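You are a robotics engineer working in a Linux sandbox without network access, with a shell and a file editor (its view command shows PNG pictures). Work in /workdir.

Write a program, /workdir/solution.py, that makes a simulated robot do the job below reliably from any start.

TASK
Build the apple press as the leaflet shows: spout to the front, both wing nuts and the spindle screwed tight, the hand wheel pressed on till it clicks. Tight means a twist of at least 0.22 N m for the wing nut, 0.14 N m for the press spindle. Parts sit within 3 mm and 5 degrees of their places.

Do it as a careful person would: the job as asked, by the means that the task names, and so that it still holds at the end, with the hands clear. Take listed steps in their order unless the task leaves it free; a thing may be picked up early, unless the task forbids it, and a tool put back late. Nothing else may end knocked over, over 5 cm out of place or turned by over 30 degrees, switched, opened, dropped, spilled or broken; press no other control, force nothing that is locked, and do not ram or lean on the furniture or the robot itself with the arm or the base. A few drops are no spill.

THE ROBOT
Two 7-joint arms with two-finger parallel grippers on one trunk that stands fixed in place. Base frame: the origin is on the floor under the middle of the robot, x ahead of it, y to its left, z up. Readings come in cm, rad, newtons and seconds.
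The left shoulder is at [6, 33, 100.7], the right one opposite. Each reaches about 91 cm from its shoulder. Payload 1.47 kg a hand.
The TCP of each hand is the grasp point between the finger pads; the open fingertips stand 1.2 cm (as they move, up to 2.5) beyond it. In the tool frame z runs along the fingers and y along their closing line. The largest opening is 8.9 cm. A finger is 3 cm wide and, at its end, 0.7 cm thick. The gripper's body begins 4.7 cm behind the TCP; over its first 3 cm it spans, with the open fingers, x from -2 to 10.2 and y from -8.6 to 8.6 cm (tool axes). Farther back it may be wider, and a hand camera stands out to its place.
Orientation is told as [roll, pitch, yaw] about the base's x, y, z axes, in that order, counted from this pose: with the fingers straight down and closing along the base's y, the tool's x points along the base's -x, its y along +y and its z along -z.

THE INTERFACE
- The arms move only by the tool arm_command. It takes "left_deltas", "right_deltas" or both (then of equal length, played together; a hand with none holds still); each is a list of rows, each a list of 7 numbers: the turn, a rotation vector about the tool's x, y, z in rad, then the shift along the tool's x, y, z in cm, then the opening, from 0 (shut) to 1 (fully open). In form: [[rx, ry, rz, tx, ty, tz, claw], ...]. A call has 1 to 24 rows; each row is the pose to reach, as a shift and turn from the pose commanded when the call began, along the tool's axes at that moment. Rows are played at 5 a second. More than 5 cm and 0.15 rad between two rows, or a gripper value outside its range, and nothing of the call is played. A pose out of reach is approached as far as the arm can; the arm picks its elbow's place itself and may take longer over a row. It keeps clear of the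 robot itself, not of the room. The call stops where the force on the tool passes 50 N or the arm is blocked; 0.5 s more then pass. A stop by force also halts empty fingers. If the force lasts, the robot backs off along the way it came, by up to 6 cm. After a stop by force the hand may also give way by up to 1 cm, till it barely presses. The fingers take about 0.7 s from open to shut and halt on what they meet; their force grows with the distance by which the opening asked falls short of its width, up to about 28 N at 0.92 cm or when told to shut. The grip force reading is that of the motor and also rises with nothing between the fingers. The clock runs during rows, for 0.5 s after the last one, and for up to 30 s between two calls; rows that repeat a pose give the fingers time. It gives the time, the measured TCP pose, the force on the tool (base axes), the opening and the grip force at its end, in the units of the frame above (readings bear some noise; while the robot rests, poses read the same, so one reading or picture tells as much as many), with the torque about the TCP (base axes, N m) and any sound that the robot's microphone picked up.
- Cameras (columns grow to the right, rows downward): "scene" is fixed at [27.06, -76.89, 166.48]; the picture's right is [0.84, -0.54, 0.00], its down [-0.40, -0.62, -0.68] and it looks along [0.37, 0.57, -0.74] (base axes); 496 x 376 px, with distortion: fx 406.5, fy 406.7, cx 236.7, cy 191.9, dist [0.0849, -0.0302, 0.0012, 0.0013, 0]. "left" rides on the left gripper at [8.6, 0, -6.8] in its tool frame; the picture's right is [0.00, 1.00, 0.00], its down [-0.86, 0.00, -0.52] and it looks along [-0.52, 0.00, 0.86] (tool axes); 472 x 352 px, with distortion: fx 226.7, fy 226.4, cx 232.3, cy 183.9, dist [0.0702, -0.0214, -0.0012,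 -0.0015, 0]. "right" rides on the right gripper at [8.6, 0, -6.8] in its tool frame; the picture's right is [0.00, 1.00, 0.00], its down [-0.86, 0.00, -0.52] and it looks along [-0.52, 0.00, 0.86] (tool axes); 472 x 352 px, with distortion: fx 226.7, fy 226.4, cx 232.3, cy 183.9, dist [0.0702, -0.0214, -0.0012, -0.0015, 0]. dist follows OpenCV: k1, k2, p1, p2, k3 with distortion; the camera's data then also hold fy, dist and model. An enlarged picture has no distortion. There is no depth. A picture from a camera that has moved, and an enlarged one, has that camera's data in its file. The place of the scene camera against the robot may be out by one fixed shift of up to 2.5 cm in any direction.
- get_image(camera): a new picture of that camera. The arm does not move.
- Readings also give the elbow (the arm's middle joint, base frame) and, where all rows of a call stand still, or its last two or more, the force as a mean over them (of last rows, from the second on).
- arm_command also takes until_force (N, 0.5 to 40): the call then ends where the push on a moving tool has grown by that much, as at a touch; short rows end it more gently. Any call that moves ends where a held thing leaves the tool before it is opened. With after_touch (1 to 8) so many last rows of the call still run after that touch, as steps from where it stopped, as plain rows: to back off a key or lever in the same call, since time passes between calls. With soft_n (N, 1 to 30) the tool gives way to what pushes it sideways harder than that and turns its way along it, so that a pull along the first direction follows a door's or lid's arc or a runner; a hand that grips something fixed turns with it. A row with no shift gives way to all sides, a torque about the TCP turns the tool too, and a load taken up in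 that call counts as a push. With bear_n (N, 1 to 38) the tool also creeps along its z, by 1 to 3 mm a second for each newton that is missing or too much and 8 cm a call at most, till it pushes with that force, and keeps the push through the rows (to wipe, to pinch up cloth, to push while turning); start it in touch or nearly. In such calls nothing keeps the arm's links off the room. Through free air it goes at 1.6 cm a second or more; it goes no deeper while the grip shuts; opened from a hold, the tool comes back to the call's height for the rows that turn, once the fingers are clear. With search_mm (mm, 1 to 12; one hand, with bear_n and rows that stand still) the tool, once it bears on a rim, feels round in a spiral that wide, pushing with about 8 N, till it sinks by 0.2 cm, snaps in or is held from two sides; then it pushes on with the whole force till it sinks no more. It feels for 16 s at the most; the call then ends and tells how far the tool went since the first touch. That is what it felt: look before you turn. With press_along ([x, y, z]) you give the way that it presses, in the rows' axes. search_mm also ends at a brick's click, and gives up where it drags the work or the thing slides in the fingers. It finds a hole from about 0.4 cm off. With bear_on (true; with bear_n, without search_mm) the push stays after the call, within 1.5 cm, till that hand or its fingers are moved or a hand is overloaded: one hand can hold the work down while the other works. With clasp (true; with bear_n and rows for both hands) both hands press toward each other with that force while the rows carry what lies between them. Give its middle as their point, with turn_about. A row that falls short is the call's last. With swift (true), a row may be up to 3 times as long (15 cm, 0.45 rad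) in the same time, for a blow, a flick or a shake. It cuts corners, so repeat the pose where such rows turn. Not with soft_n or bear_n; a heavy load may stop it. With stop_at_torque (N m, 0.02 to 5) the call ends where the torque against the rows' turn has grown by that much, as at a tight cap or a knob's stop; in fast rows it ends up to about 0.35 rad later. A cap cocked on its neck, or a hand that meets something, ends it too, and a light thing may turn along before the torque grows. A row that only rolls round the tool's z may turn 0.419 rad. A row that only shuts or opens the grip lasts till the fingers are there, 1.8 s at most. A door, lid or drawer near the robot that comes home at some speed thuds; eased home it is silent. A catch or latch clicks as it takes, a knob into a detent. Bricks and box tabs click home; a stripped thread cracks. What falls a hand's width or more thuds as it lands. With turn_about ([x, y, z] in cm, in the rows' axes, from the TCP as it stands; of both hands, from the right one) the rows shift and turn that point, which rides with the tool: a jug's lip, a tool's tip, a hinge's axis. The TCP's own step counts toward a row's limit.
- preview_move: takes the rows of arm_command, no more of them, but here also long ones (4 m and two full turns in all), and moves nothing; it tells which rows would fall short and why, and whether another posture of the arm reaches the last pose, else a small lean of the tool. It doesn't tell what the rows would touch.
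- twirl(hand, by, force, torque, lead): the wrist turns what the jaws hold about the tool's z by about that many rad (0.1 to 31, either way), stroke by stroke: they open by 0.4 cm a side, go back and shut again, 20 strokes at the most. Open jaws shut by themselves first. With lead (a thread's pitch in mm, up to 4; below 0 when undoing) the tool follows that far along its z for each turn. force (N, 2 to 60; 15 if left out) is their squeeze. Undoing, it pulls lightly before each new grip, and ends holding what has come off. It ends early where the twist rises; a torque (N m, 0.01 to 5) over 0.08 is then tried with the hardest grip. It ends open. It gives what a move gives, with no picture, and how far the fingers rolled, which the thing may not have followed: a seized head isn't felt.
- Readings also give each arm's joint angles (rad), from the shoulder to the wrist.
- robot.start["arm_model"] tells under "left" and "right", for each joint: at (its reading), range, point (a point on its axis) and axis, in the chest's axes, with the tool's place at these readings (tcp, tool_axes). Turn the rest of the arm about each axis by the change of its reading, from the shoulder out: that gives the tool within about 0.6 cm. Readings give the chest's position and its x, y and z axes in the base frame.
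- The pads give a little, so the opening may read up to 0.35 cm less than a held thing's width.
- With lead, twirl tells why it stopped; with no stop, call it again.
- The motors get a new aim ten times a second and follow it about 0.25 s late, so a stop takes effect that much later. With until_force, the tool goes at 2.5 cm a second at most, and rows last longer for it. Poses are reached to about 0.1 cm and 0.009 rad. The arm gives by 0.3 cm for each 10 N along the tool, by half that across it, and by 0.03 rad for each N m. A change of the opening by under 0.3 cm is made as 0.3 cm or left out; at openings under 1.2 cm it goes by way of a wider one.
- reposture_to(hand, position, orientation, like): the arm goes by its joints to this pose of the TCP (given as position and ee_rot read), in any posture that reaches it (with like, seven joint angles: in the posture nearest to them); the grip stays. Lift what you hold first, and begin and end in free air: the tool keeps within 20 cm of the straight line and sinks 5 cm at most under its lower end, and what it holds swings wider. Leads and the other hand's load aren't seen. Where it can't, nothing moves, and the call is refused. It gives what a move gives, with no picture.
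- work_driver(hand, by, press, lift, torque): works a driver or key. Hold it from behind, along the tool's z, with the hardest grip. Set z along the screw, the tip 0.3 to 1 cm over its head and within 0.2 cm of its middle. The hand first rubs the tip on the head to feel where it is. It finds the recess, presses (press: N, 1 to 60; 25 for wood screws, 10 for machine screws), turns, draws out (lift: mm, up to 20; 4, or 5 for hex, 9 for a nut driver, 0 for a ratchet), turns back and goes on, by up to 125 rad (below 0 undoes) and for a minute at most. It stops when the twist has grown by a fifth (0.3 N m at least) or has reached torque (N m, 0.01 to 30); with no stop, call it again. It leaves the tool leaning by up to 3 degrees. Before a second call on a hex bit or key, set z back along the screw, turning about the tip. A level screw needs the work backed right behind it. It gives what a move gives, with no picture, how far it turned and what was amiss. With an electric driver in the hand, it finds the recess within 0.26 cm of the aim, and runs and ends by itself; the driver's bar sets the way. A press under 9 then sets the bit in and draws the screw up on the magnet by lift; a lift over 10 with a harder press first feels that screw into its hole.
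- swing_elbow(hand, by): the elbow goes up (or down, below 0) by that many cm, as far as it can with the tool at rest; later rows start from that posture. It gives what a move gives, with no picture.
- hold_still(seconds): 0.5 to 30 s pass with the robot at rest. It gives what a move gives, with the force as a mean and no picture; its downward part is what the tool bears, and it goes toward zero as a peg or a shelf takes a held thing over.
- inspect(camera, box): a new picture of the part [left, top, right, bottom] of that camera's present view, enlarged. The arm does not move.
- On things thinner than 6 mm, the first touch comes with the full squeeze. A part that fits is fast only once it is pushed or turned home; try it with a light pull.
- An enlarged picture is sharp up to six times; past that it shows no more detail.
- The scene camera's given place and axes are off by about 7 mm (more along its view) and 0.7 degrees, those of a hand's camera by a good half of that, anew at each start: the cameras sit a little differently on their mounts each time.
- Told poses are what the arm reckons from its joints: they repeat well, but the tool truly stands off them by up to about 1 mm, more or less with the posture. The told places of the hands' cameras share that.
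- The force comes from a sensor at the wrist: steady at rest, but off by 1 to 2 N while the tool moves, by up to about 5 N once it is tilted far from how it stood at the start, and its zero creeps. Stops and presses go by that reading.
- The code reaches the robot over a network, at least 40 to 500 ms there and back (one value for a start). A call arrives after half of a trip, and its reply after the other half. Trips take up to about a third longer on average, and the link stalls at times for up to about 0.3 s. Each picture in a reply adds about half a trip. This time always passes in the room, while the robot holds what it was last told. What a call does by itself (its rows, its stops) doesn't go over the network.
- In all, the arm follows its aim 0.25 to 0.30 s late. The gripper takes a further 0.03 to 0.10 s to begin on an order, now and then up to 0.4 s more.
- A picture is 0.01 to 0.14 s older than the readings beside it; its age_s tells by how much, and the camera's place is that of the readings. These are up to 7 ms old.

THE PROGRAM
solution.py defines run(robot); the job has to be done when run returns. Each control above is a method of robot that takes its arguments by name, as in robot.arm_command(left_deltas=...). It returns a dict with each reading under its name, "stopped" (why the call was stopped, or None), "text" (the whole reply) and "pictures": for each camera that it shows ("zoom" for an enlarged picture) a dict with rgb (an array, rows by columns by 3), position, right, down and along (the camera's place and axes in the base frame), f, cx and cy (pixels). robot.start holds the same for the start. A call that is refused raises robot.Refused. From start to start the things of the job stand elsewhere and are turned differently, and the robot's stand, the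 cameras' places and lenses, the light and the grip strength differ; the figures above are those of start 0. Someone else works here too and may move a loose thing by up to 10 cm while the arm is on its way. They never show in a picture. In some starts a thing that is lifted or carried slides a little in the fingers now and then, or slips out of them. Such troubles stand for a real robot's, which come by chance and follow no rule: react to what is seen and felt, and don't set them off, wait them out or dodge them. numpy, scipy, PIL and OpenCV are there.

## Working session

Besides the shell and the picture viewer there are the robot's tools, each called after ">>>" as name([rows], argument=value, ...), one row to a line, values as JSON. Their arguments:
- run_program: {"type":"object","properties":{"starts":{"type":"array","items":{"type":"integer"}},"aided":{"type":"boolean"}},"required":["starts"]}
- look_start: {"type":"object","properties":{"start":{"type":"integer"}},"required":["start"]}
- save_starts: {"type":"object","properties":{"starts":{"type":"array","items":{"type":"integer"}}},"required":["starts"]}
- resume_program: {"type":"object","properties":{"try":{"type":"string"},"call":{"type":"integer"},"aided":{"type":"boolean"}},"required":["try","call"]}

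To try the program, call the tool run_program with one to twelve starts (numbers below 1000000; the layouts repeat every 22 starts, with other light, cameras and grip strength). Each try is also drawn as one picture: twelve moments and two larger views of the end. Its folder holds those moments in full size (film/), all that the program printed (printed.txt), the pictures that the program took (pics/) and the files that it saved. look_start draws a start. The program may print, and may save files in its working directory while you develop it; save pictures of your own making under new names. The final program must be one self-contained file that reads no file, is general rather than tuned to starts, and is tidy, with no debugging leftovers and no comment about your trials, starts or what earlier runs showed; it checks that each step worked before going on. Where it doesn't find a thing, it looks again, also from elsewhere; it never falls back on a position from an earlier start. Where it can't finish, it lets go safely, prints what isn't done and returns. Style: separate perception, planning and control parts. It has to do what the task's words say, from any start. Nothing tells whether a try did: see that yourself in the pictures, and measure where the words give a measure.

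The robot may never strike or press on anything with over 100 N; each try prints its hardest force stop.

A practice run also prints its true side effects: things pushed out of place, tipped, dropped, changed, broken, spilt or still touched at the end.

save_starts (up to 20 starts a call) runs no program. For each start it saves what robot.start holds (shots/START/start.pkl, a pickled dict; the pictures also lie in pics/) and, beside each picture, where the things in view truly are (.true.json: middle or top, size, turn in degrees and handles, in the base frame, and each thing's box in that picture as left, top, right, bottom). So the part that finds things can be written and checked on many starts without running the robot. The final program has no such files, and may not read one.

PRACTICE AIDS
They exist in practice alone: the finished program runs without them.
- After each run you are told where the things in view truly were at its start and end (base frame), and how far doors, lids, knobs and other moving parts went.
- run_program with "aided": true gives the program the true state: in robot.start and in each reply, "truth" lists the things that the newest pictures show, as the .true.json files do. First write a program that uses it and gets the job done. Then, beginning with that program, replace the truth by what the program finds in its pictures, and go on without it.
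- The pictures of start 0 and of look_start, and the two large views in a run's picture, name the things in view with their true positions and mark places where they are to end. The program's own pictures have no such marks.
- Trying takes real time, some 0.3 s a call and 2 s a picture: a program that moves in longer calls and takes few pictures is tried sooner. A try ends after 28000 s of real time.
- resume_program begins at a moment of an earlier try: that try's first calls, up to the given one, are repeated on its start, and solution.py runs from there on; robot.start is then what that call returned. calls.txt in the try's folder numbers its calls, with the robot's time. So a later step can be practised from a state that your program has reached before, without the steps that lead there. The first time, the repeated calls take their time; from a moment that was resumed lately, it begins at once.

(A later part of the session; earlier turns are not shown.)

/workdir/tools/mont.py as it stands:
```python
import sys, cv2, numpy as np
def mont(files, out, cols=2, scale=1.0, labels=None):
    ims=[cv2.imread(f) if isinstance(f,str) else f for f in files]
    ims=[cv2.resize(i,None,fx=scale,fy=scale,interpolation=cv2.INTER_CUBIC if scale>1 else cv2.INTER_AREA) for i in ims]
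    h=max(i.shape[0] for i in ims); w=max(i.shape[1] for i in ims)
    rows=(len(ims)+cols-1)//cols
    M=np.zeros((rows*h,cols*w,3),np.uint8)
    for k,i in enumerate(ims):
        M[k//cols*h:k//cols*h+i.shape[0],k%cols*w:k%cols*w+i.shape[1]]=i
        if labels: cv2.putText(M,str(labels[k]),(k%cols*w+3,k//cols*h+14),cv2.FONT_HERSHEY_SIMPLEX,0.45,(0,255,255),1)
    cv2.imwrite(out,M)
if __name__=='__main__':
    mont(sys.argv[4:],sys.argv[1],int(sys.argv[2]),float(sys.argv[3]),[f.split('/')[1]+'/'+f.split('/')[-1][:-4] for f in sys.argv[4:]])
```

```bash
cd /workdir && cat src/d_finding.py src/e_kinematics.py
```

```text
# ======================================================================================
# Perception: finding the table and the things on it
# ======================================================================================

LEAST_MERIT = 0.48


@dataclass(eq=False)
class Thing:
    kind: Kind
    pose: np.ndarray
    placed: bool = False

    @property
    def body(self):
        return self.kind.shape, self.pose

    @property
    def middle(self):
        return apply(self.pose, self.kind.shape.middle)


def bodies(things, but=()):
    return [thing.body for thing in things if thing not in but]


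def white_balance(pictures):
    """Gains that turn the commonest near-grey colour of the pictures, the table's, into TABLE_GREY."""
    pixels = np.vstack([cv2.blur(np.asarray(p["rgb"], np.float32), (4, 4))[::4, ::4].reshape(-1, 3) for p in pictures])
    logs = np.log(pixels[pixels.min(1) > 50])
    hue, centre = logs - logs.mean(1, keepdims=True), np.zeros(3)
    for window in (0.25, 0.15, 0.08, 0.05, 0.05):
        near = np.linalg.norm(hue - centre, axis=1) < window
        centre = np.median(hue[near], axis=0)
    return TABLE_GREY / np.exp(centre + np.median(logs[near].mean(1)))


def table_outline(views, level):
    """The convex outline of the grey table top, as far as the views show it."""
    step, corner = 0.5, np.array([25.0, -110.0])
    cells = corner + step * np.stack(np.mgrid[:170, :400], -1)
    points = np.dstack([cells, np.full(cells.shape[:2], level)])
    grey = np.max([sample(v.tint("table"), v.project(points)) * v.covers(points) for v in views], axis=0)
    mask = cv2.morphologyEx((grey > 0.7).astype(np.uint8), cv2.MORPH_OPEN, np.ones((5, 5), np.uint8))
    _, labels, stats, _ = cv2.connectedComponentsWithStats(mask, connectivity=4)
    top = cells[labels == 1 + np.argmax(stats[1:, cv2.CC_STAT_AREA])].astype(np.float32)
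    return cv2.approxPolyDP(cv2.convexHull(top), 0.5, True)[:, 0].astype(float)


class Evidence:
    """What one view says for or against a kind of part, leaving aside the things that are known."""

    def __init__(self, view, kind, others):
        self.view, self.kind, self.others = view, kind, others
        self.known = view.grown(view.silhouettes(list(others) + view.riders), 0.4)
        self.tint = view.tint(kind.colour)
        self.fresh, self._bounds = self.tint * (1 - self.known), {}

    def bounds(self, step):
        if step not in self._bounds:
            self._bounds[step] = self.view.grown(self.fresh, step / 2), self.view.grown(self.fresh, -step / 2)
        return self._bounds[step]

    def scores(self, pose, offsets, step):
        """For shifts of a pose that are `step` apart, how well the colour and the edges agree."""
        view, (most, least) = self.view, self.bounds(step)
        faces, around = view.faces(self.kind, pose, limit=48), view.surround(self.kind.shape, pose, 0.35)
        if min(len(faces), len(around)) < 3:
            return np.zeros(len(offsets))
        colour = (sample(most, view.project(faces + offsets[:, None])).mean(1)
                  - sample(least, view.project(around + offsets[:, None])).mean(1))
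        scores, near = 0.5 * colour, colour >= 0.6 * colour.max()
        if colour.max() > 0.15:
            scores[near] += sweep(view, self.kind.shape, pose, offsets[near], step).mean(1)
        return scores

    def guesses(self, stance, period, cells, step):
        """Likely poses of a part that rests in a stance at one of the cells, as (score, pose)."""
        view, shape, found = self.view, self.kind.shape, []
        middle = apply(stance, shape.middle)
        stance = shift(-middle[0], -middle[1]) @ stance
        footprint = apply(stance, shape.points)[:, :2]
        radius = np.linalg.norm(footprint, axis=1).max()
        coloured = np.unique(np.floor(footprint[shape.colours == self.kind.colour] / 0.8), axis=0)
        cells = cells[view.covers(cells + UP * middle[2], 10)]
        window = 1 + 2 * int(radius / view.scale)
        share = sample(cv2.blur(self.bounds(step)[0], (window, window)), view.project(cells + UP * middle[2]))
        cells = cells[share > max(len(coloured) * 0.2 / (2 * radius) ** 2, 0.35 * share.max(initial=0))]
        tiles = np.floor(cells[:, :2] / max(12.0, 2 * radius)) @ (1, 1000)
        for tile in np.unique(tiles):
            spots = cells[tiles == tile]
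            centre, best = spots.mean(0), []
            for yaw in np.linspace(0, period, 1 + int(period * radius / (1.5 * step)), endpoint=False):
                pose = shift(*centre) @ turn(z=yaw) @ stance
                scores = self.scores(pose, spots - centre, step)
                best += [(scores[k], shift(*spots[k] - centre) @ pose) for k in np.argsort(-scores)[:40:2]]
            found += distinct(best, shape, 0.4 * radius, 6)
        return found

    def sharpen(self, pose, period, step):
        """The best pose on a finer grid round a guess."""
        middle, offsets = apply(pose, self.kind.shape.middle), lattice(step / 3, step, step, 0)
        yaws = np.arange(-3, 4) * 0.4 * step / self.kind.shape.extent if period else [0]
        poses = [about(middle, turn(z=yaw)) @ pose for yaw in yaws]
        scores = np.array([self.scores(p, offsets, step / 3) for p in poses])
        k, j = np.unravel_index(np.argmax(scores), scores.shape)
        return shift(*offsets[j]) @ poses[k]

    def colour(self, pose):
        """How much of the part's colour lies inside its outline, less how much lies just outside."""
        view = self.view
        faces, around = view.faces(self.kind, pose, self.others), view.surround(self.kind.shape, pose, 0.4)
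        inside = sample(view.grown(self.tint, 0.1), view.project(faces)).sum() / max(len(faces), 5)
        return inside - sample(self.fresh, view.project(around)).sum() / max(len(around), 5)


def merit(views, kind, found, others=()):
    """From 0 to 1, how well a fitted part agrees with the pictures in outline and colour."""
    colour = max((Evidence(view, kind, others).colour(found.pose) for view in views), default=0.0)
    return np.sqrt(found.support * max(colour, 0.0))


def distinct(scored, shape, distance, most=12):
    """The best of (score, pose, ...) entries, without those that lie where a better one does."""
    kept = []
    for entry in sorted(scored, key=lambda e: -e[0]):
        middle = apply(entry[1], shape.middle)
        if all(np.linalg.norm(middle - apply(k[1], shape.middle)) > distance for k in kept):
            kept.append(entry)
        if len(kept) == most:
            break
    return kept


def settle(views, kind, pose, reach, others):
    """Fits a part where it rests, trying all its turns about its own axis."""
    found = fit(views, kind.shape, pose, ON_LEVEL, reach, others)
    if kind.spins:
        scores = [sum((sweep(view, kind.shape, found.pose @ spin, np.zeros((1, 3)), 0.4, others, 2000) - 0.1).sum()
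                      for view in views[:2]) for spin in kind.spins]
        found = fit(views, kind.shape, found.pose @ kind.spins[np.argmax(scores)], ON_LEVEL, min(reach, 0.25), others)
    return found


def showing(views, point):
    """The views that show a point, the sharpest first."""
    return sorted((v for v in views if v.covers(point, 12)), key=lambda v: v.pixel_size(point))


def overlaps(shape, pose, others, depth=0.45):
    points = apply(pose, thinned(shape.points, 150))
    return any(np.linalg.norm(apply(at, other.middle) - apply(pose, shape.middle)) < other.extent + shape.extent
               and other.distance(apply(inv(at), points)).min() < -depth for other, at in others)


def search(views, kind, area, level, others, count=1):
    """Up to `count` parts of a kind that rest on the table within an area, as (merit, pose), the best first."""
    shape, step = kind.shape, float(np.clip(kind.shape.extent / 15, 0.16, 0.9))
    (x0, y0), (x1, y1) = area.outline.min(0) - 2, area.outline.max(0) + 2
    cells = np.stack(np.meshgrid(np.arange(x0, x1, step), np.arange(y0, y1, step), level), -1).reshape(-1, 3)
    cells = cells[area.distance(cells) < 2]
    sources, found, kept = [Evidence(view, kind, others) for view in views], [], []
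    for stance, period in kind.stances:
        scored = [(*guess, source) for source in sources for guess in source.guesses(stance, period, cells, step)]
        scored = [g for g in distinct(scored, shape, 0.3 * shape.extent) if not overlaps(shape, g[1], others, 1.0)]
        for score, pose, source in scored[:3 * count + 1]:
            if score > max(0.25, 0.6 * scored[0][0]):
                seen = showing(views, apply(pose, shape.middle))[:3]
                fitted = settle(seen, kind, source.sharpen(pose, period, step), step / 2.5, others)
                found.append((merit(seen, kind, fitted, others), fitted.pose))
        kept = []
        for value, pose in distinct(found, shape, 0.5 * shape.extent):
            if value > LEAST_MERIT and not overlaps(shape, pose, others + [(shape, p) for _, p in kept]):
                kept.append((value, pose))
        if kind.colour != "steel" and sum(value > 0.7 for value, _ in kept) >= count:
            break
    return kept[:count]


def sockets(kind, things):
    """The poses in which a rack or holder keeps parts of this kind."""
    if kind.name == "stave":
        return [pose for thing in things if thing.kind.name == "rack" for pose in rack_slots(thing.pose)]
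    if kind.name == "spindle":
        return [thing.pose @ shift(z=HOLDER_FLOOR) for thing in things if thing.kind.name == "holder"]
    return []


def search_sockets(views, kind, things):
    """The parts of a kind that stand in their rack or holder, as (merit, pose)."""
    others, found = bodies(things), []
    free = [pose for pose in sockets(kind, things) if not overlaps(kind.shape, pose, bodies(t for t in things if t.kind is kind), 0.2)]
    for pose in free:
        seen = showing(views, apply(pose, kind.shape.middle))[:3]
        around = others + [(kind.shape, p) for p in free if p is not pose]
        fitted = settle(seen, kind, pose, 0.3, around)
        if gap(fitted.pose, pose)[0] < 0.8:
            found.append((merit(seen, kind, fitted, around), fitted.pose))
    return [entry for entry in found if entry[0] > LEAST_MERIT]


def find_things(views, area, level, known=(), kinds=KINDS):
    """Looks for all parts of the given kinds that are not among the known ones, the large ones first."""
    things = list(known)
    for kind in (KINDS[name] for name in kinds):
        for stage in ("sockets", "table"):
            missing = kind.count - sum(thing.kind is kind for thing in things)
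            if missing > 0:
                found = (search_sockets(views, kind, things) if stage == "sockets"
                         else search(views, kind, area, level, bodies(things), missing))
                things += [Thing(kind, pose) for _, pose in sorted(found, key=lambda e: -e[0])[:missing]]
    return things[len(known):]


# ======================================================================================
# Planning: the arm's kinematics
# ======================================================================================

def frame(position, axes):
    pose = shift(*position)
    pose[:3, :3] = Rotation.from_matrix(np.transpose(axes)).as_matrix()
    return pose


def shifted(poses, offsets):
    """Poses moved by offsets in the base frame; both broadcast."""
    shape = np.broadcast_shapes(poses.shape[:-2], np.shape(offsets)[:-1])
    moved = np.broadcast_to(poses, shape + (4, 4)).copy()
    moved[..., :3, 3] += offsets
    return moved


def carried(poses, balls):
    """Balls (x, y, z, radius) that are given in the tool frame, for each of many tool poses."""
    centres = balls[:, :3] @ poses[..., :3, :3].swapaxes(-1, -2) + poses[..., None, :3, 3]
    return np.concatenate([centres, np.broadcast_to(balls[:, 3:], centres.shape[:-1] + (1,))], -1)


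class Arm:
    """Forward and inverse kinematics of one arm, for many postures at once."""

    STRAIGHTEST_ELBOW = 2.43
    KEEP_NEAR_ZERO = np.array([0, 0, 0.6, 0, 0.15, 0, 0])

    def __init__(self, model, chest):
        self.rest = np.array(model["at"])
        self.low, self.high = (np.array(model["range"]) + (0.1, -0.1)).T
        self.low[3], self.high[3], self.high[5] = 0.5, self.STRAIGHTEST_ELBOW, 2.3
        self.points, self.axes = apply(chest, model["point"]), unit(model["axis"]) @ chest[:3, :3].T
        self.tool = chest @ frame(model["tcp"], model["tool_axes"])
        self.shoulder = self.points[0]
        self.crosses = np.array([np.cross(np.eye(3), axis) for axis in self.axes])

    def chain(self, joints):
        """Per posture: the tool's pose, a point on each joint's axis and the direction of that axis."""
        count = len(joints)
        rotation, offset = np.tile(np.eye(3), (count, 1, 1)), np.zeros((count, 3))
        points, axes = np.empty((count, 7, 3)), np.empty((count, 7, 3))
        for k, cross in enumerate(self.crosses):
            points[:, k], axes[:, k] = rotation @ self.points[k] + offset, rotation @ self.axes[k]
            angle = (joints[:, k] - self.rest[k])[:, None, None]
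            rotation = rotation @ (np.eye(3) + np.sin(angle) * cross + (1 - np.cos(angle)) * (cross @ cross))
            offset = points[:, k] - rotation @ self.points[k]
        tools = np.tile(EYE, (count, 1, 1))
        tools[:, :3, :3], tools[:, :3, 3] = rotation @ self.tool[:3, :3], rotation @ self.tool[:3, 3] + offset
        return tools, points, axes

    def seeds(self, poses):
        wrists = poses[:, :3, 3] - 25 * poses[:, :3, 2] - self.shoulder
        bearing = np.arctan2(wrists[:, 1], wrists[:, 0])
        outward = np.cos(bearing) * poses[:, 0, 2] + np.sin(bearing) * poses[:, 1, 2]
        joints = np.tile([0, 0.3, 0, 1.7, 0, 0, 0.0], (len(poses), 1))
        joints[:, 0], joints[:, 5] = bearing * self.axes[0, 2], 1.4 - np.arctan2(outward, -poses[:, 2, 2])
        tools, _, axes = self.chain(joints)
        have, want = tools[:, :3, 0], poses[:, :3, 0]
        joints[:, 6] = np.arctan2((np.cross(have, want) * axes[:, 6]).sum(1), (have * want).sum(1))
        return joints

    def solve(self, poses, seeds=None):
        """Postures for tool poses, with the elbow up, and which of them are good. Given seeds, it stays near them."""
        poses = poses.reshape(-1, 4, 4)
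        fresh = seeds is None
        joints = self.seeds(poses) if fresh else np.array(np.broadcast_to(seeds, (len(poses), 7)))
        miss = np.full(len(poses), np.inf)
        active = np.flatnonzero(np.linalg.norm(poses[:, :3, 3] - 24.7 * poses[:, :3, 2] - self.shoulder, axis=1) < 73)
        for round_ in range(24 if fresh else 12):
            if not len(active):
                break
            tools, points, axes = self.chain(joints[active])
            turned = poses[active, :3, :3] @ tools[:, :3, :3].swapaxes(1, 2)
            error = np.hstack([(poses[active, :3, 3] - tools[:, :3, 3]) / 30, Rotation.from_matrix(turned).as_rotvec()])
            miss[active] = np.linalg.norm(error, axis=1)
            jacobian = np.concatenate([np.cross(axes, tools[:, None, :3, 3] - points) / 30, axes], 2)
            bias = -self.KEEP_NEAR_ZERO * joints[active] * (fresh and round_ < 14)
            error -= (bias[:, None] @ jacobian)[:, 0]
            step = bias + (jacobian @ np.linalg.solve(jacobian.swapaxes(1, 2) @ jacobian + 4e-4 * np.eye(6), error[..., None]))[..., 0]
            largest = np.abs(step).max(1)
            joints[active] += step * np.minimum(1, 0.45 / (largest + 1e-9))[:, None]
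            joints[active, 3] = np.minimum(joints[active, 3], self.STRAIGHTEST_ELBOW + 0.1)
            active = active[(largest > 0.01) | (miss[active] > 1e-3)]
        if fresh:
            joints[:, 6] = wrap(joints[:, 6])
        return joints, (miss < 4e-3) & (joints > self.low).all(1) & (joints < self.high).all(1)

    def strain(self, joints):
        """How awkward postures are: stretched, twisted, or near a limit or the wrist's dead point."""
        size = np.abs(joints)
        return (1.5 * ramp(size[:, 3], 2.1, self.STRAIGHTEST_ELBOW) + 1.2 * ramp(size[:, 6], 2.3, 3.0) + 0.05 * size[:, 6]
                + 0.6 * size[:, 2] + 0.3 * size[:, 4] + 0.5 * ramp(size[:, 5], 0.25, 0.0))

    def forearm(self, joints):
        """Balls that cover the forearm and the wrist."""
        _, points, axes = self.chain(joints)
        wrist = points[:, 5]
        back = axes[:, 4] * np.sign(((points[:, 3] - wrist) * axes[:, 4]).sum(1, keepdims=True))
        centres = np.stack([wrist + length * back for length in (0, 6, 12, 18, 24)], 1)
        return np.concatenate([centres, np.broadcast_to([[6.5], [6], [5.5], [5.5], [5.5]], (len(joints), 5, 1))], 2)
```

```bash
cd /workdir && cat src/f_planning.py
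```

```text
# ======================================================================================
# Planning: grips, places and routes
# ======================================================================================

FAR = 3.0
LEAST_CLEARANCE = 0.12
TRANSIT_CLEARANCE = 1.3
HOVER = 1.5


class Trouble(Exception):
    """Something did not go as planned; the step may be tried again."""


@dataclass
class Scene:
    """What is known of the room: the table's height and outline, and the things on it."""
    level: float = 74.0
    table: Solid = None
    things: list = field(default_factory=list)

    def of(self, name, placed=None):
        return [t for t in self.things if t.kind.name == name and placed in (None, t.placed)]

    def one(self, name):
        return self.of(name)[0]


def clearance(balls, obstacles, level=-np.inf):
    """Per set of balls, the least distance to the obstacles and the table, up to FAR."""
    flat = balls.reshape(-1, 4)
    if not len(flat):
        return np.zeros(balls.shape[:-2])
    centres, radii = flat[:, :3], flat[:, 3]
    least = np.minimum(FAR, centres[:, 2] - radii - level)
    low, high = (centres - radii[:, None]).min(0), (centres + radii[:, None]).max(0)
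    for shape, pose in obstacles:
        middle = apply(pose, shape.middle)
        if np.linalg.norm(middle - np.clip(middle, low, high)) > shape.extent + FAR:
            continue
        local = apply(inv(pose), centres)
        near = np.flatnonzero((np.abs(local - shape.middle) - shape.half).max(1) - radii < least)
        if len(near):
            least[near] = np.minimum(least[near], shape.distance(local[near]) - radii[near])
    return least.reshape(balls.shape[:-1]).min(-1)


def hand_with(opening, load=None):
    """The balls of the hand and of what it holds; `load` is (shape, its pose in the tool frame)."""
    balls = hand_balls(round(min(opening, FULL_OPENING), 1))
    if load is None:
        return balls
    points = apply(load[1], thinned(load[0].points, 400))
    return np.vstack([balls, np.pad(points, ((0, 0), (0, 1)))])


@dataclass
class Grip:
    """The tool's pose in a part's frame while the jaws are shut on one of its sites."""
    tool: np.ndarray
    site: Site
    cost: float


@functools.lru_cache(None)
def grips_of(name):
    kind, grips = KINDS[name], []
    for site in kind.sites:
        steps = int(site.askew / (7.5 * DEG) + 0.01)
        for tilt, (rank, depth), offset in itertools.product(
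                7.5 * DEG * np.arange(-steps, steps + 1), enumerate(site.depths), site.offsets):
            tool = (site.at @ turn(y=tilt) @ shift(-np.sign(tilt) * offset, 0, fingertip(site.width) - depth)
                    @ turn(y=PI))
            balls = carried(tool, hand_with(site.width + 0.5))
            if (tilt or not offset) and clearance(balls, [(kind.shape, EYE)]) > LEAST_CLEARANCE:
                grips += [Grip(tool @ flip, site, site.cost + 0.5 * rank + abs(offset)) for flip in turns(2)]
    return grips


@dataclass
class Berth:
    """A pose in which a part stays put. It goes in and out along the vertical, over the length `entry`.

    `host` is the thing that fixes that pose, and `upright` asks for a tool that points straight down.
    """
    pose: np.ndarray
    entry: float = 0.0
    host: Thing = None
    upright: bool = False


@dataclass
class Hold:
    """How a hand takes a part from a berth or leaves it there; the open hand comes and goes along `away`."""
    hand: str
    grip: Grip
    tool: np.ndarray
    joints: np.ndarray
    opening: float
    away: np.ndarray

    @property
    def part(self):
        return self.tool @ inv(self.grip.tool)

    @property
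    def standoff(self):
        return shift(*self.away) @ self.tool


class Holds:
    """All the ways in which the hands reach a part in one berth. Collisions are checked on demand."""

    STANDOFF = 5.0

    def __init__(self, arms, scene, thing, berth, banned=()):
        self.arms, self.level, self.berth = arms, scene.level, berth
        self.others, self.itself = bodies(scene.things, [thing]), [(thing.kind.shape, berth.pose)]
        self.grips = grips_of(thing.kind.name)
        tools = berth.pose @ np.array(thing.kind.twins)[:, None] @ np.array([g.tool for g in self.grips])
        index = np.tile(np.arange(len(self.grips)), len(thing.kind.twins))
        tools = tools.reshape(-1, 4, 4)
        tilt = np.arccos(np.clip(-tools[:, 2, 2], -1, 1))
        sight = np.arccos(-(tools @ CAMERA_MOUNT)[:, 2, 2].clip(-1, 1))
        cost = (np.array([g.cost for g in self.grips])[index] + 0.5 * (tilt / (30 * DEG)) ** 2
                + 2.0 * ramp(sight, 40 * DEG, 80 * DEG))
        keep = np.flatnonzero(tilt < (2.5 if berth.upright else 62) * DEG)
        columns = []
        for number, (hand, arm) in enumerate(arms.items()):
            joints, good = arm.solve(tools[keep])
            for tool in (tool for other, tool in banned if other == hand):
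                good &= (np.abs(tools[keep] - tool)[:, :3].max(1) > (0.7, 0.7, 0.1, 2.0)).any(1)
            raised = joints.copy()
            raised[good], good[good] = arm.solve(shifted(tools[keep][good], UP * (berth.entry + 3.0)), joints[good])
            good &= np.abs(raised - joints).max(1) < 0.3 + 0.06 * berth.entry
            _, headroom = arm.solve(shifted(tools[keep][good], UP * (berth.entry + 10.0)), raised[good])
            rows = keep[good]
            strain = np.maximum(arm.strain(joints[good]), arm.strain(raised[good])) + 1.5 * ~headroom
            columns.append((number * len(self.grips) + index[rows], tools[rows], joints[good], cost[rows] + strain))
        self.keys, self.tools, self.joints, self.costs = (np.concatenate(c) for c in zip(*columns))
        self.checked = {}

    def cheapest(self):
        """Per pair of hand and grip: the least cost that is not yet ruled out, and the row that has it."""
        costs, rows = np.full(len(self.arms) * len(self.grips), np.inf), np.zeros(len(self.arms) * len(self.grips), int)
        order = np.argsort(-self.costs, kind="stable")
        costs[self.keys[order]], rows[self.keys[order]] = self.costs[order], order
        return costs, rows

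    def check(self, row):
        """The hold of a row, or None if the hand would touch something; the row's cost is brought up to date."""
        if row not in self.checked:
            self.checked[row], extra = self._checked(row)
            self.costs[row] += extra
        return self.checked[row]

    def _checked(self, row):
        number, index = divmod(self.keys[row], len(self.grips))
        hand, grip, tool, joints = list(self.arms)[number], self.grips[index], self.tools[row], self.joints[row]
        arm, width = self.arms[hand], grip.site.width
        rises = np.arange(0, self.berth.entry + HOVER, 0.7)[:, None] * UP
        shut = carried(shifted(tool, rises), hand_with(width))
        if (clearance(shut[0], self.others, self.level) < LEAST_CLEARANCE
                or clearance(arm.forearm(joints[None]), self.others, self.level)[0] < 0.5):
            return None, np.inf
        room = clearance(shut, self.others).min()
        if room < LEAST_CLEARANCE:
            return None, np.inf
        best, cost = None, np.inf
        ways = [-tool[:3, 2]] + ([UP, unit(UP - tool[:3, 2])] if tool[2, 2] > -0.99 else [])
        for (rank, play), (turned, way) in itertools.product(enumerate((2.4, 1.4, 0.7)), enumerate(ways)):
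            least = 0.35 * rank + 0.3 * turned
            if least >= cost:
                continue
            opening, away = min(width + play, FULL_OPENING), self.STANDOFF * way
            balls = carried(shifted(tool, np.linspace(0, 1, 8)[:, None] ** 1.3 * away), hand_with(opening))
            side = min(room, clearance(balls, self.others).min())
            value = least + 2.5 * ramp(side, 0.9, LEAST_CLEARANCE)
            if (value < cost and min(side, clearance(balls, self.itself, self.level).min()) > LEAST_CLEARANCE
                    and reaches_along(arm, joints, tool, away)):
                best, cost = Hold(hand, grip, tool, joints, opening, away), value
        return best, cost

    def best(self):
        """The cheapest hold that is free."""
        while len(self.costs) and np.isfinite(self.costs.min()):
            row = np.argmin(self.costs)
            if row in self.checked:
                return self.checked[row]
            self.check(row)
        return None


def reaches_along(arm, joints, tool, offset):
    """Whether the arm can shift the tool by an offset without a great change of posture."""
    ends, good = arm.solve(shifted(tool, offset), joints)
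    return good[0] and np.abs(ends[0] - joints).max() < 0.15 + 0.06 * np.linalg.norm(offset)


@dataclass
class Move:
    """One hand takes a part from one berth to another without changing its grip."""
    take: Hold
    leave: Hold
    source: Berth
    target: Berth
    cost: float


def direct_move(source, target, limit=np.inf):
    """The cheapest move between two sets of holds, if one costs less than the limit."""
    while True:
        (first, first_rows), (second, second_rows) = source.cheapest(), target.cheapest()
        total = first + second
        keys = np.argsort(total)[:12]
        if total[keys[0]] >= limit:
            return None
        rows = first_rows[keys[0]], second_rows[keys[0]]
        if rows[0] in source.checked and rows[1] in target.checked:
            return Move(source.checked[rows[0]], target.checked[rows[1]], source.berth, target.berth, total[keys[0]])
        for key in keys[total[keys] < min(limit, total[keys[0]] + 0.5)]:
            if source.check(first_rows[key]):
                target.check(second_rows[key])


class Planner:
    """Chooses grips, places for a change of grip, and routes through the scene."""

    GOOD_COST, REGRIP_COST = 7.0, 4.5

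    def __init__(self, arms, scene):
        self.arms, self.scene, self.banned = arms, scene, []

    def holds(self, thing, berth):
        return Holds(self.arms, self.scene, thing, berth, self.banned)

    def berth_of(self, thing):
        """Where a part is now, and how far it has to rise to come free."""
        points, others = apply(thing.pose, thing.kind.shape.points), bodies(self.scene.things, [thing])
        lowest = points[:, 2].min()
        tops = [solid.corners @ pose[2, :3] + pose[2, 3] for shape, pose in others for solid in shape.solids
                if solid.distance(apply(inv(pose), points[points[:, 2] < lowest + 0.3])).min() < 0.1]
        return Berth(thing.pose, max([0.0] + [top.max() - lowest for top in tops]))

    def spots(self, thing, keep_out=(), per_turn=2):
        """Free berths on the table, and in the rack or holder, where a part can be set down; the roomiest first."""
        scene, kind, found = self.scene, thing.kind, []
        others = bodies(scene.things, [thing]) + list(keep_out)
        cells = lattice(2.0, 100, 100, 0) + UP * scene.level
        radii = np.array([np.linalg.norm(cells[:, :2] - arm.shoulder[:2], axis=1) for arm in self.arms.values()])
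        keep = (radii.min(0) < 70) & (scene.table.distance(cells) < -0.5)
        cells, radii = cells[keep], radii[:, keep]
        for stance, period in kind.steady:
            for yaw in np.arange(0, max(period, 0.1) - 0.01, min(max(period, 0.1), PI / 6)):
                pose = turn(z=yaw) @ stance
                middle = apply(pose, kind.shape.middle)
                pose = shift(-middle[0], -middle[1]) @ pose
                points = apply(pose, thinned(kind.shape.points, 120)) + cells[:, None]
                room = clearance(np.pad(points, ((0, 0), (0, 0), (0, 1))), others)
                inside = scene.table.distance(points.reshape(-1, 3)).reshape(len(cells), -1).max(1) < 0
                around = clearance(np.pad(cells + 3 * UP, ((0, 0), (0, 1)), constant_values=5.0)[:, None], others)
                travel = np.linalg.norm(cells - thing.middle, axis=1)
                for radius in radii:
                    cost = (2 * ramp(room, FAR, 1.0) + 0.2 * (FAR - around) + 0.012 * travel
                            + ramp(np.abs(radius - 58), 4, 12) + np.where(inside & (room > 1.0) & (radius < 70), 0, np.inf))
                    for _ in range(per_turn):
                        k = np.argmin(cost)
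                        if np.isfinite(cost[k]):
                            found.append((cost[k], Berth(shift(*cells[k]) @ pose)))
                        cost[np.linalg.norm(cells - cells[k], axis=1) < 9] = np.inf
        for host in scene.things:
            for pose in sockets(kind, [host]):
                if gap(pose, thing.pose)[0] > 1 and not overlaps(kind.shape, pose, bodies(scene.things, [thing, host]), 0.1):
                    depth = apply(host.pose, host.kind.shape.points)[:, 2].max() - pose[2, 3]
                    found.append((0.5, Berth(pose, depth, host)))
        return sorted(found, key=lambda entry: entry[0])

    def routable(self, thing, plan):
        """The move that `plan` gives, planned anew till the loaded hand has a route for it."""
        for _ in range(12):
            move = plan()
            if move is None:
                break
            arm, grip = self.arms[move.take.hand], move.take.grip
            ends = [(hold, shift(z=berth.entry + HOVER) @ hold.tool)
                    for hold, berth in ((move.take, move.source), (move.leave, move.target))]
            postures = [arm.solve(pose, hold.joints)[0][0] for hold, pose in ends]
            try:
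                self.route(move.take.hand, ends[0][1], postures[0], ends[1][1], postures[1],
                           hand_with(grip.site.width, (thing.kind.shape, inv(grip.tool))), [thing])
                return move
            except Trouble:
                self.ban(ends[np.argmax([joints[3] for joints in postures])][0])
        raise Trouble("no way to move the " + thing.kind.name)

    def ban(self, hold):
        self.banned.append((hold.hand, hold.tool))

    def easiest(self, things, goal):
        """Which of several equal parts is the easiest to bring to the goal."""
        if len(things) == 1:
            return things[0]
        target, best, cost = self.holds(things[0], goal), None, np.inf
        for thing in things:
            move = direct_move(self.holds(thing, self.berth_of(thing)), target, cost)
            if move:
                best, cost = thing, move.cost
        return best or min(things, key=lambda t: np.linalg.norm(t.middle - goal.pose[:3, 3]))

    def next_move(self, thing, goal):
        """The first move of the cheapest way to the goal that has at most two changes of grip."""
        source, target = self.holds(thing, self.berth_of(thing)), self.holds(thing, goal)
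        best = direct_move(source, target)
        cost = best.cost if best else np.inf
        if cost < self.GOOD_COST or not source.best() or not target.best():
            return best
        onward, reached = [], []
        for price, berth in self.spots(thing):
            stop = self.holds(thing, berth)
            allowed = cost - price - self.REGRIP_COST
            second = direct_move(stop, target, allowed)
            first = direct_move(source, stop, allowed - (second.cost if second else 0))
            if first and second:
                best, cost = first, first.cost + second.cost + price + self.REGRIP_COST
            elif first or second:
                (reached if first else onward).append(((first or second).cost + price, stop, first))
            if cost < 1.5 * self.GOOD_COST + self.REGRIP_COST and len(onward) + len(reached) > 8:
                break
        reached, onward = (sorted(stops, key=lambda entry: entry[0])[:20] for stops in (reached, onward))
        for (before, stop, first), (after, next_stop, _) in itertools.product(reached, onward):
            middle = direct_move(stop, next_stop, cost - before - after - 2 * self.REGRIP_COST)
            if middle:
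                best, cost = first, before + after + middle.cost + 2 * self.REGRIP_COST
        return best

    def move_aside(self, thing, keep_out):
        """A move that puts a part on a free spot of the table, away from the given bodies."""
        source, best, cost = self.holds(thing, self.berth_of(thing)), None, np.inf
        for price, berth in self.spots(thing, keep_out)[:40]:
            lying = tilt_of(berth.pose @ thing.kind.twins[0]) > 0.5
            move = direct_move(source, self.holds(thing, berth), cost - price - 3 * lying)
            if move:
                best, cost = move, move.cost + price + 3 * lying
        return best

    def room_along(self, arm, postures, balls, obstacles):
        tools = arm.chain(postures)[0]
        return clearance(np.concatenate([carried(tools, balls), arm.forearm(postures)], 1), obstacles, self.scene.level)

    def exits(self, arm, tool, joints, balls, obstacles):
        """Ends of straight ways from a pose into free air, as (length, pose, joints)."""
        inward = unit((arm.shoulder - tool[:3, 3]) * (1, 1, 0))
        start = clearance(carried(tool, balls), obstacles, self.scene.level)
        found = [(0.0, tool, joints)] if start > TRANSIT_CLEARANCE + 0.1 else []
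        lengths = np.arange(1.0, 25)
        for detour, way in enumerate(unit([UP, UP + 0.35 * inward, UP - tool[:3, 2], UP + inward, -tool[:3, 2], 0.3 * UP + inward])):
            poses = shifted(tool, lengths[:, None] * way)
            postures, good = arm.solve(poses, joints)
            room = clearance(np.concatenate([carried(poses, balls), arm.forearm(postures)], 1), obstacles, self.scene.level)
            good &= (room > min(0.8, start - 0.08)) & (np.abs(np.diff(postures, axis=0, prepend=[joints])).max(1) < 0.15)
            good = np.logical_and.accumulate(good) & (room > TRANSIT_CLEARANCE + 0.1)
            found += [(lengths[k] + 0.4 * detour, poses[k], postures[k]) for k in (1, 3, 6, 9, 13, 17, 22) if good[k]]
        return sorted(found, key=lambda entry: entry[0])

    def swing_is_free(self, arm, first, last, balls, obstacles):
        """Whether all joints can turn at once from one posture to another."""
        change = np.abs(last - first)
        count = 3 + int(change @ (65, 65, 55, 55, 35, 35, 14) / 1.5)
        postures = np.linspace(first, last, count)
        return all(self.room_along(arm, part, balls, obstacles).min() > TRANSIT_CLEARANCE
                   for part in (postures[count // 2:][:1], postures[::6], postures))

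    def route(self, hand, tool, joints, goal, goal_joints, balls, but=()):
        """A straight way out, postures to swing through, and the pose from which the goal is reached straight."""
        arm, obstacles = self.arms[hand], bodies(self.scene.things, but)
        outs, ins = (self.exits(arm, *end, balls, obstacles) for end in ((tool, joints), (goal, goal_joints)))
        for out, into in sorted(itertools.product(outs, ins), key=lambda pair: pair[0][0] + pair[1][0])[:400]:
            if self.swing_is_free(arm, out[2], into[2], balls, obstacles):
                return out[1], [out[2], into[2]], into[1]
        for out, into in itertools.product(outs[::-1][:5], ins[::-1][:5]):
            high = (out[2] + into[2]) / 2
            high[1:6] = -0.35, 0, 1.9, 0, 1.2
            if all(self.swing_is_free(arm, end[2], high, balls, obstacles) for end in (out, into)):
                return out[1], [out[2], high, into[2]], into[1]
        raise Trouble("no free route for the %s hand" % hand)

    def viewpoints(self, hand, point, distance, balls):
        """Free tool poses from which the hand's camera looks at a point, as (cost, yaw, pose, joints)."""
        arm, poses, views = self.arms[hand], [], []
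        for yaw, bearing, lean in itertools.product(np.arange(0, 360, 20) * DEG, np.arange(0, 360, 90) * DEG, (0, 15, 30)):
            if lean or not bearing:
                camera = turn(z=yaw + bearing) @ turn(x=lean * DEG) @ turn(z=-bearing) @ FLIP
                poses.append(shift(*point) @ camera @ shift(z=-distance) @ inv(CAMERA_MOUNT))
                views.append((lean, yaw))
        poses = np.array(poses)
        joints, good = arm.solve(poses)
        good[good] = self.room_along(arm, joints[good], balls, bodies(self.scene.things)) > 2.5
        costs = arm.strain(joints) + np.array(views)[:, 0] / 25
        return sorted(((costs[k], views[k][1], poses[k], joints[k]) for k in np.flatnonzero(good)), key=lambda e: e[0])


def posts_of(base):
    return apply(base, [(-POST_X, 0, 0), (POST_X, 0, 0)])


def dragged(base, post, offset):
    """The poses of the base while one post is pulled along; the other post trails behind it."""
    posts, poses = posts_of(base), []
    for lead in np.linspace(posts[post], posts[post] + offset, 2 + int(np.linalg.norm(offset)))[1:]:
        posts[1 - post], posts[post] = lead + 2 * POST_X * unit(posts[1 - post] - lead), lead
        across = posts[1] - posts[0]
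        poses.append(shift(*posts.mean(0)) @ turn(z=np.arctan2(across[1], across[0])))
    return poses


class Walk:
    """Plans how the base is pulled, post by post, to where a hand can work straight down on all its screws."""

    ROD_REACH, MIDDLE_REACH = 66.0, 63.5

    def __init__(self, planner):
        self.planner, self.scene, self.base = planner, planner.scene, planner.scene.one("base")
        rim = self.base.kind.shape.solids[0].outline
        rim = np.vstack([spread(a, b, 1.0) for a, b in zip(rim, np.roll(rim, -1, axis=0))])
        self.rim = np.column_stack([rim, np.full(len(rim), 1.0), np.zeros(len(rim))])
        self.target = self.base.pose

    def shortfall(self, poses):
        """How much farther out the base stands than is comfortable."""
        shoulders = np.array([arm.shoulder[:2] for arm in self.planner.arms.values()])
        places = poses[..., None, :2, 3] + np.array([[-POST_X], [0], [POST_X]]) * poses[..., None, :2, 0]
        radii = np.linalg.norm(places[..., None, :] - shoulders, axis=-1).min(-1)
        return (radii - (self.ROD_REACH, self.MIDDLE_REACH, self.ROD_REACH)).max(-1)

    def room(self, poses, things):
        return clearance(carried(np.array(poses), self.rim), bodies(things, [self.base]))

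    def next_pull(self, base, things, lengths):
        """The post to pull next and how far, as long a step as the things in the way allow."""
        errors = posts_of(self.target) - posts_of(base)
        sizes, least = np.linalg.norm(errors, axis=1), min(0.5, self.room([base], things)[0] - 0.1)
        for post, length in itertools.product(np.argsort(-sizes), lengths):
            offset = unit(errors[post]) * min(length, sizes[post])
            if sizes[post] > 0.8 and self.room(dragged(base, post, offset), things).min() > least:
                return post, offset
        return None

    def plan(self):
        """Chooses where the base is to stand, and gives the poses through which it passes."""
        base, fixed = self.base.pose, [t for t in self.scene.things if not t.kind.sites]
        steps = lattice(1.0, 22, 12, 9)
        poses = shifted(np.array([base @ turn(z=10 * DEG * k) for k in range(-9, 10)])[steps[:, 2].astype(int) + 9],
                        steps * (1, 1, 0))
        costs = np.linalg.norm(steps * (1, 1, 2.5), axis=1) + 8 * np.maximum(self.shortfall(poses) + 0.7, 0)
        order = np.argsort(costs)[:1500]
        poses, costs = poses[order], costs[order]
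        rims = carried(poses, self.rim)[..., :3]
        overhang = self.scene.table.distance(rims.reshape(-1, 3)).reshape(len(poses), -1).max(1)
        costs += np.where((overhang < 1.0) & (self.room(poses, fixed) > 1.5), 0, np.inf)
        for thing in self.scene.things:
            costs += ramp(self.room(poses, [thing]), 2.5, 1.5) * (0.6 * thing.kind.shape.extent if thing.kind.name != "beam" else 0)
        for k in np.argsort(costs)[:30]:
            self.target, way = poses[k], [base]
            while len(way) < 120 and (pull := self.next_pull(way[-1], fixed, (3.0, 1.5))):
                way += dragged(way[-1], *pull)
            if gap(way[-1], self.target)[0] < 1.2:
                return way
        self.target = base
        return [base]

    def hold(self, post, offset):
        """A hold on a post from which the arm can pull it by the offset."""
        holds = self.planner.holds(self.base, Berth(self.base.pose))
        near = np.linalg.norm((holds.tools[:, :3, 3] - posts_of(self.base.pose)[post])[:, :2], axis=1) < POST_X
        holds.costs[~near] = np.inf
        holds.costs += 0.8 * np.abs(holds.tools[:, :3, 0] @ unit(offset))
        while hold := holds.best():
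            arm = self.planner.arms[hold.hand]
            balls = carried(shifted(hold.tool, np.linspace(0, 1, 6)[:, None] * offset), hand_with(hold.opening))
            if (reaches_along(arm, hold.joints, hold.tool, offset) and reaches_along(arm, hold.joints, hold.tool, offset + hold.away)
                    and clearance(balls, holds.others).min() > 1.0
                    and clearance(carried(hold.tool, hand_with(hold.opening)[hand_with(hold.opening)[:, 3] > 0]), holds.itself) > 0.8):
                return hold
            holds.costs[np.argmin(holds.costs)] = np.inf
        raise Trouble("no hold on a post of the base")
```

```bash
cd /workdir && cat tools/env.py tools/det.py tools/plan.py exp/lib0.py exp/e4.py
```

```text
import os,sys,glob,json,pickle,time; os.environ['OMP_NUM_THREADS']='1'; os.environ['OPENBLAS_NUM_THREADS']='1'
sys.path.insert(0,'/workdir/tools')
for _f in sorted(glob.glob('/workdir/src/[a-z]_*.py')): exec(compile(open(_f).read(),_f,'exec'))
cv2.setNumThreads(1); np.set_printoptions(suppress=True,linewidth=200,precision=3)
from mont import mont
def load(run,n):
    d=pickle.load(open(glob.glob(f'/workdir/runs/{run}/v{n:03d}.pkl')[0],'rb')); d['pic']=list(d['pictures'].values())[0]; return d
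def toolpose(d):
    h=d['hand']; T=shift(*d[h+'_position']); T[:3,:3]=Rotation.from_euler('xyz',d[h+'_ee_rot']).as_matrix()@np.diag([-1,1,-1]); return T
def truth(s):
    T={}
    for c in('scene','left','right'):
        for t in json.load(open(f'/workdir/shots/{s}/pics/000_{c}.true.json'))['things']: T[(t['name'],tuple(t['centre']))]=t
    out=[]
    for t in T.values():
        n=t['name'].split()[-1]; P=shift(*t['centre'][:2],t['foot_top_z'][0])@turn(z=t['yaw']*DEG)
        out.append((n,P@shift(0,1.6) if n=='pan' else P))
    return out
def draw(v,items,sc=1.0,col=(0,255,0)):
    im=cv2.resize(np.clip(v.rgb[:,:,::-1],0,255).astype('u1'),None,fx=sc,fy=sc,interpolation=cv2.INTER_CUBIC)
    for sh,po in items:
        P,_=v.contour(sh,po,[o for o in items if o[1] is not po])
        for x,y in (v.project(P)+.5)*sc-.5: cv2.circle(im,(int(round(x*16)),int(round(y*16))),9,col,-1,cv2.LINE_AA,4)
    return im
exec(open('/workdir/tools/env.py').read())
M=pickle.load(open('/workdir/v/mounts.pkl','rb'))
def survey(s,ns=(0,3,6,12)):
    D={n:load(f'007_start{s}',n) for n in (0,1,2,3,4,5,6,7,8,12,13,14)}
    bal={h:white_balance([D[n]['pic'] for n in (0,3,6,12) if D[n]['hand']==h]) for h in('left','right')}
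    V={n:View(d['pic'],toolpose(d)@M[s,d['hand']],[(finger_screen(8.88),toolpose(d))],bal[d['hand']]) for n,d in D.items()}
    return V
if __name__=='__main__':
  ims=[]
  for s in map(int,sys.argv[2:]):
    V=survey(s); t0=time.time()
    ov=[V[n] for n in (0,3,6,12)]
    area=Solid('table',0,74,outline=table_outline(ov,74.0))
    vs=ov if sys.argv[1]=='o' else list(V.values()) if sys.argv[1]=='a' else [v for v in V.values() if v not in ov]
    things=[]; line=''; T=truth(s)
    for name,kind in KINDS.items():
        t1=time.time()
        vs=list(V.values()) if sys.argv[1]=='a' else [v for v in V.values() if v not in ov] if kind.shape.extent<4.5 and name!='stave' else ov
        f=search_sockets(vs,kind,things)
        if len(f)<kind.count: f+=search(vs,kind,area,74.0,bodies(things)+[(kind.shape,p) for _,p in f],kind.count-len(f))
        line+=f' {name}'+('!!MISSING' if len(f)<kind.count else '')
        for m,p in f:
            things.append(Thing(kind,p)); tt=[P for k,P in T if k==name]
            e=min([min(np.abs(apply(P@S,kind.shape.points[::7])-apply(p,kind.shape.points[::7])).max() for S in (kind.twins if name not in('plate','spacer') else [inv(P)@shift(*P[:3,3])@turn(z=yaw_of(p))])) for P in tt]) if tt else 0
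            line+=' %.2f'%m+('L' if tilt_of(p)>.5 else '')+(' ERR%.1f'%e if e>.35 else '')
        line+='(%.0fs)'%(time.time()-t1) if time.time()-t1>2 else ''
    print(s,'%.0fs'%(time.time()-t0),len(area.outline),line,flush=True)
    pickle.dump(([(t.kind.name,t.pose) for t in things],area.outline),open(f'/workdir/v/world{s}.pkl','wb'))
    cv2.imwrite(f'/workdir/v/det{s}.png',draw(V[4],bodies(things),1.0))
exec(open('/workdir/tools/env.py').read())
def setup(s):
    st=pickle.load(open(f'/workdir/shots/{s}/start.pkl','rb')); chest=frame(st['chest position'],st['chest axes'])
    A={h:Arm(st['arm_model'][h],chest) for h in('right','left')}
    W,o=pickle.load(open(f'/workdir/v/world{s}.pkl','rb'))
    sc=Scene(74.0,Solid('table',0,200,outline=o),[Thing(KINDS[k],p) for k,p in W])
    return Planner(A,sc),sc
def desc(h): return f"{h.hand[0]} t{np.degrees(np.arccos(min(1,-h.tool[2,2]))):.0f} w{h.grip.site.width} o{h.opening:.1f} gc{h.grip.cost:.1f}"
def carry(P,t,goal):
    for k in range(4):
        t0=time.time()
        try: m=P.routable(t,lambda:P.next_move(t,goal))
        except Trouble: m=None
        if m is None: print('   ',t.kind.name,'NO MOVE',t.pose[:3,3],'%.1fs'%(time.time()-t0)); t.pose=goal.pose; return
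        t1=time.time()
        rr='bans %d'%len(P.banned) if P.banned else ''; P.banned.clear()
        if VERB or m.cost>6 or m.target is not goal or rr: print('   ',t.kind.name,'c%.1f'%m.cost,desc(m.take),'->',desc(m.leave),'goal' if m.target is goal else np.round(m.target.pose[:2,3]),rr,'%.1f+%.1fs'%(t1-t0,time.time()-t1))
        t.pose=m.leave.part
        if m.target is goal: return
VERB=False
if __name__=='__main__':
  VERB=len(sys.argv)==2
  for s in map(int,sys.argv[1:]):
    P,sc=setup(s); t0=time.time()
    base=sc.one('base'); W=Walk(P); way=W.plan(); print(s,base.pose[:2,3],round(yaw_of(base.pose)/DEG),'->',W.target[:2,3],round(yaw_of(W.target)/DEG),len(way),'short %.1f'%W.shortfall(W.target),'%.1fs'%(time.time()-t0))
    ko=[(base.kind.shape,p) for p in way[::3]+way[-1:]]
    for t in sc.things:
        if t is not base and t.kind.sites and W.room(way,[t]).min()<1.0:
            m=P.routable(t,lambda:P.move_aside(t,ko))
            print('   aside',t.kind.name,m and (round(m.cost,1),desc(m.take),np.round(m.target.pose[:2,3])))
            if m: t.pose=m.leave.part
    line=''
    while (pull:=W.next_pull(base.pose,sc.things,(7,5,3,1.5))) and W.shortfall(base.pose)>0:
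        h=W.hold(*pull); line+=' p%d %.1f %s;'%(pull[0],np.linalg.norm(pull[1]),desc(h)[:6]); base.pose=dragged(base.pose,*pull)[-1]
    print('   ',line,'short %.1f'%W.shortfall(base.pose),'%.1fs'%(time.time()-t0)); B=base.pose
    D=B@shift(z=BASE_TOP+PAN_FLOOR)
    goals=[('pan',Berth(B@shift(z=BASE_TOP),1.3)),('disc',Berth(D,2.2))]+[('stave',Berth(D@slot(k),1.2)) for k in (2,6,1,3,5,7,0,4)]
    goals+=[('hoop',Berth(D@shift(z=SLOT_FLOOR+STAVE_LENGTH-HOOP_RECESS),1.1)),('plate',Berth(D@shift(z=DISC_TOP),5.5))]+[('spacer',Berth(B@shift(x,0,POST_TOP),8.4)) for x in(-POST_X,POST_X)]
    goals+=[('beam',Berth(B@shift(z=13.5),4.4))]+[('nut',Berth(B@shift(x,0,ROD_TOP),0,None,True)) for x in(-POST_X,POST_X)]+[('spindle',Berth(B@shift(z=16.7),0,None,True)),('wheel',Berth(B@shift(z=18.3),1.4,None,True))]
    for name,g in goals:
        t=P.easiest(sc.of(name,False),g); carry(P,t,g); t.placed=True
        if name=='nut': t.pose=shift(z=-2)@t.pose
        if name=='spindle': t.pose=shift(z=-5.1)@t.pose
    print('   total %.0fs'%(time.time()-t0),flush=True)
import pickle, time
import numpy as np, cv2
from scipy.spatial.transform import Rotation as Rot
DOWN = np.diag([-1.0, 1.0, -1.0])
def rv(v): return Rot.from_rotvec(v).as_matrix()
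def rz(a): return rv([0,0,a])
def ry(a): return rv([0,a,0])
def rx(a): return rv([a,0,0])
def ori(yaw=0.0, tilt=0.0):
    return rz(np.radians(yaw)) @ ry(-np.radians(tilt)) @ DOWN
class Bot:
    def __init__(s, robot):
        s.r=robot; s.last=robot.start; s.claw={'left':1.0,'right':1.0}; s.n=0
    def pose(s,h):
        return np.array(s.last[h+'_position'],float), Rot.from_euler('xyz',s.last[h+'_ee_rot']).as_matrix()@DOWN
    def move(s,h,p,R=None,claw=None,step=3.0,**kw):
        p0,R0=s.pose(h)
        if R is None: R=R0
        if claw is not None: s.claw[h]=claw
        d=R0.T@(np.array(p)-p0); w=Rot.from_matrix(R0.T@R).as_rotvec()
        n=int(max(1,np.ceil(np.linalg.norm(d)/step),np.ceil(np.linalg.norm(w)/0.13)))
        m=min(n,22)
        rows=[[*(w*k/n),*(d*k/n),s.claw[h]] for k in range(1,m+1)]
        rows+= [rows[-1]]*2
        s.last=s.r.arm_command(**{h+'_deltas':[[float(x) for x in r] for r in rows]},**kw)
        if s.last['stopped']: print('STOP',s.last['stopped'])
        elif n>m: return s.move(h,p,R,claw,step,**kw)
        return s.last
    def cam(s,h):
        p,R=s.pose(h)
        A=np.array([[0,1,0],[-.8549,0,-.5188],[-.5188,0,.8549]])
        return p+R@np.array([8.6,0,-6.8]), A@R.T
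    def zoom(s,h,pt,half):
        c,A=s.cam(h); q=A@(np.array(pt)-c); k=s.r.start['pictures'][h]
        x,y=q[:2]/q[2]; r2=x*x+y*y; g=1+k['dist'][0]*r2+k['dist'][1]*r2*r2
        u,v=k['f']*x*g+k['cx'],k['fy']*y*g+k['cy']; hh=max(k['f']*half/q[2],29.4); hw=hh*472/352
        hh=min(hh,175); hw=min(hw,235)
        u=np.clip(u,hw,472-hw); v=np.clip(v,hh,352-hh)
        r=s.r.inspect(camera=h,box=[int(u-hw),int(v-hh),int(u+hw),int(v+hh)])
        s.keep(r,h); return r
    def image(s,h):
        r=s.r.get_image(camera=h); s.keep(r,h); return r
    def keep(s,r,h):
        d={k:v for k,v in {**s.last,**r}.items() if k!='pictures'}; d['hand']=h
        d['pictures']={k:dict(v) for k,v in r['pictures'].items()}
        pickle.dump(d,open(f'v{s.n:03d}.pkl','wb')); s.n+=1
    def aim(s,h,pt,dist,yaw,lean):
        """camera looks at pt from dist; lean = angle of the line of sight from vertical"""
        R=ori(yaw,lean-31.25)
        along=R@np.array([-.5188,0,.8549])
        return np.array(pt)-dist*along-R@np.array([8.6,0,-6.8]),R
    def rep(s,h,p,R,like=None):
        e=Rot.from_matrix(R@DOWN).as_euler('xyz')
        kw={} if like is None else {'like':list(map(float,like))}
        s.last=s.r.reposture_to(hand=h,position=list(map(float,p)),orientation=list(map(float,e)),**kw); return s.last
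    def say(s,h,tag=''):
        r=s.last; print(tag,r['t'],r[h+'_position'],r[h+'_ee_rot'],'q',r[h+'_joint angles'],'w',r[h+'_grip_width'],'F',r[h+'_ft_force'],r['stopped'])
def run(robot):
    b=Bot(robot)
    def still(): b.last=robot.hold_still(seconds=0.6)
    def box(h,bx): b.keep(robot.inspect(camera=h,box=bx),h)
    def like(h,p,j7=0):
        az=np.arctan2(p[1]-(33 if h=='left' else -33),p[0]-6)*(-1 if h=='left' else 1)
        return [az,0,0,1.9,0,.6,az*(1 if h=='right' else -1)+j7]
    def go(h,p,R,j7=0):
        try: b.rep(h,p,R,like(h,p,j7))
        except robot.Refused as e: print('refused',h,p,e)
        still()
    go('left',[53,24,112],ori(180,-31.25))
    for h,ys,fp in (('right',(-10,-36,-60),[70,-58,104]),('left',(24,),[70,32,104])):
        for y in ys:
            go(h,[53,y,112],ori(180,-31.25))
            box(h,[70,0,400,246]); box(h,[138,95,326,235]); box(h,[138,0,326,140])
        go(h,fp,ori(180,-50))
        for c,bx in((1,[45,72,425,352]),(0.55,[100,150,370,352]),(0.2,[130,190,340,346])):
            b.move(h,b.pose(h)[0],claw=c); still(); box(h,bx)
        b.move(h,b.pose(h)[0],claw=1)
    for h,pt,views in(('left',[66,18,75],((180,0),(110,20),(250,20),(180,30),(290,35))),('right',[70,-32,75],((180,0),(100,20),(250,20),(180,30),(60,35)))):
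        for yaw,lean in views:
            p,R=b.aim(h,pt,36,yaw,lean)
            go(h,p,R,-np.radians(yaw-180)); b.zoom(h,pt,17)
        go(h,[45,35*(1 if h=='left' else -1),112],ori(180,-31.25))
```

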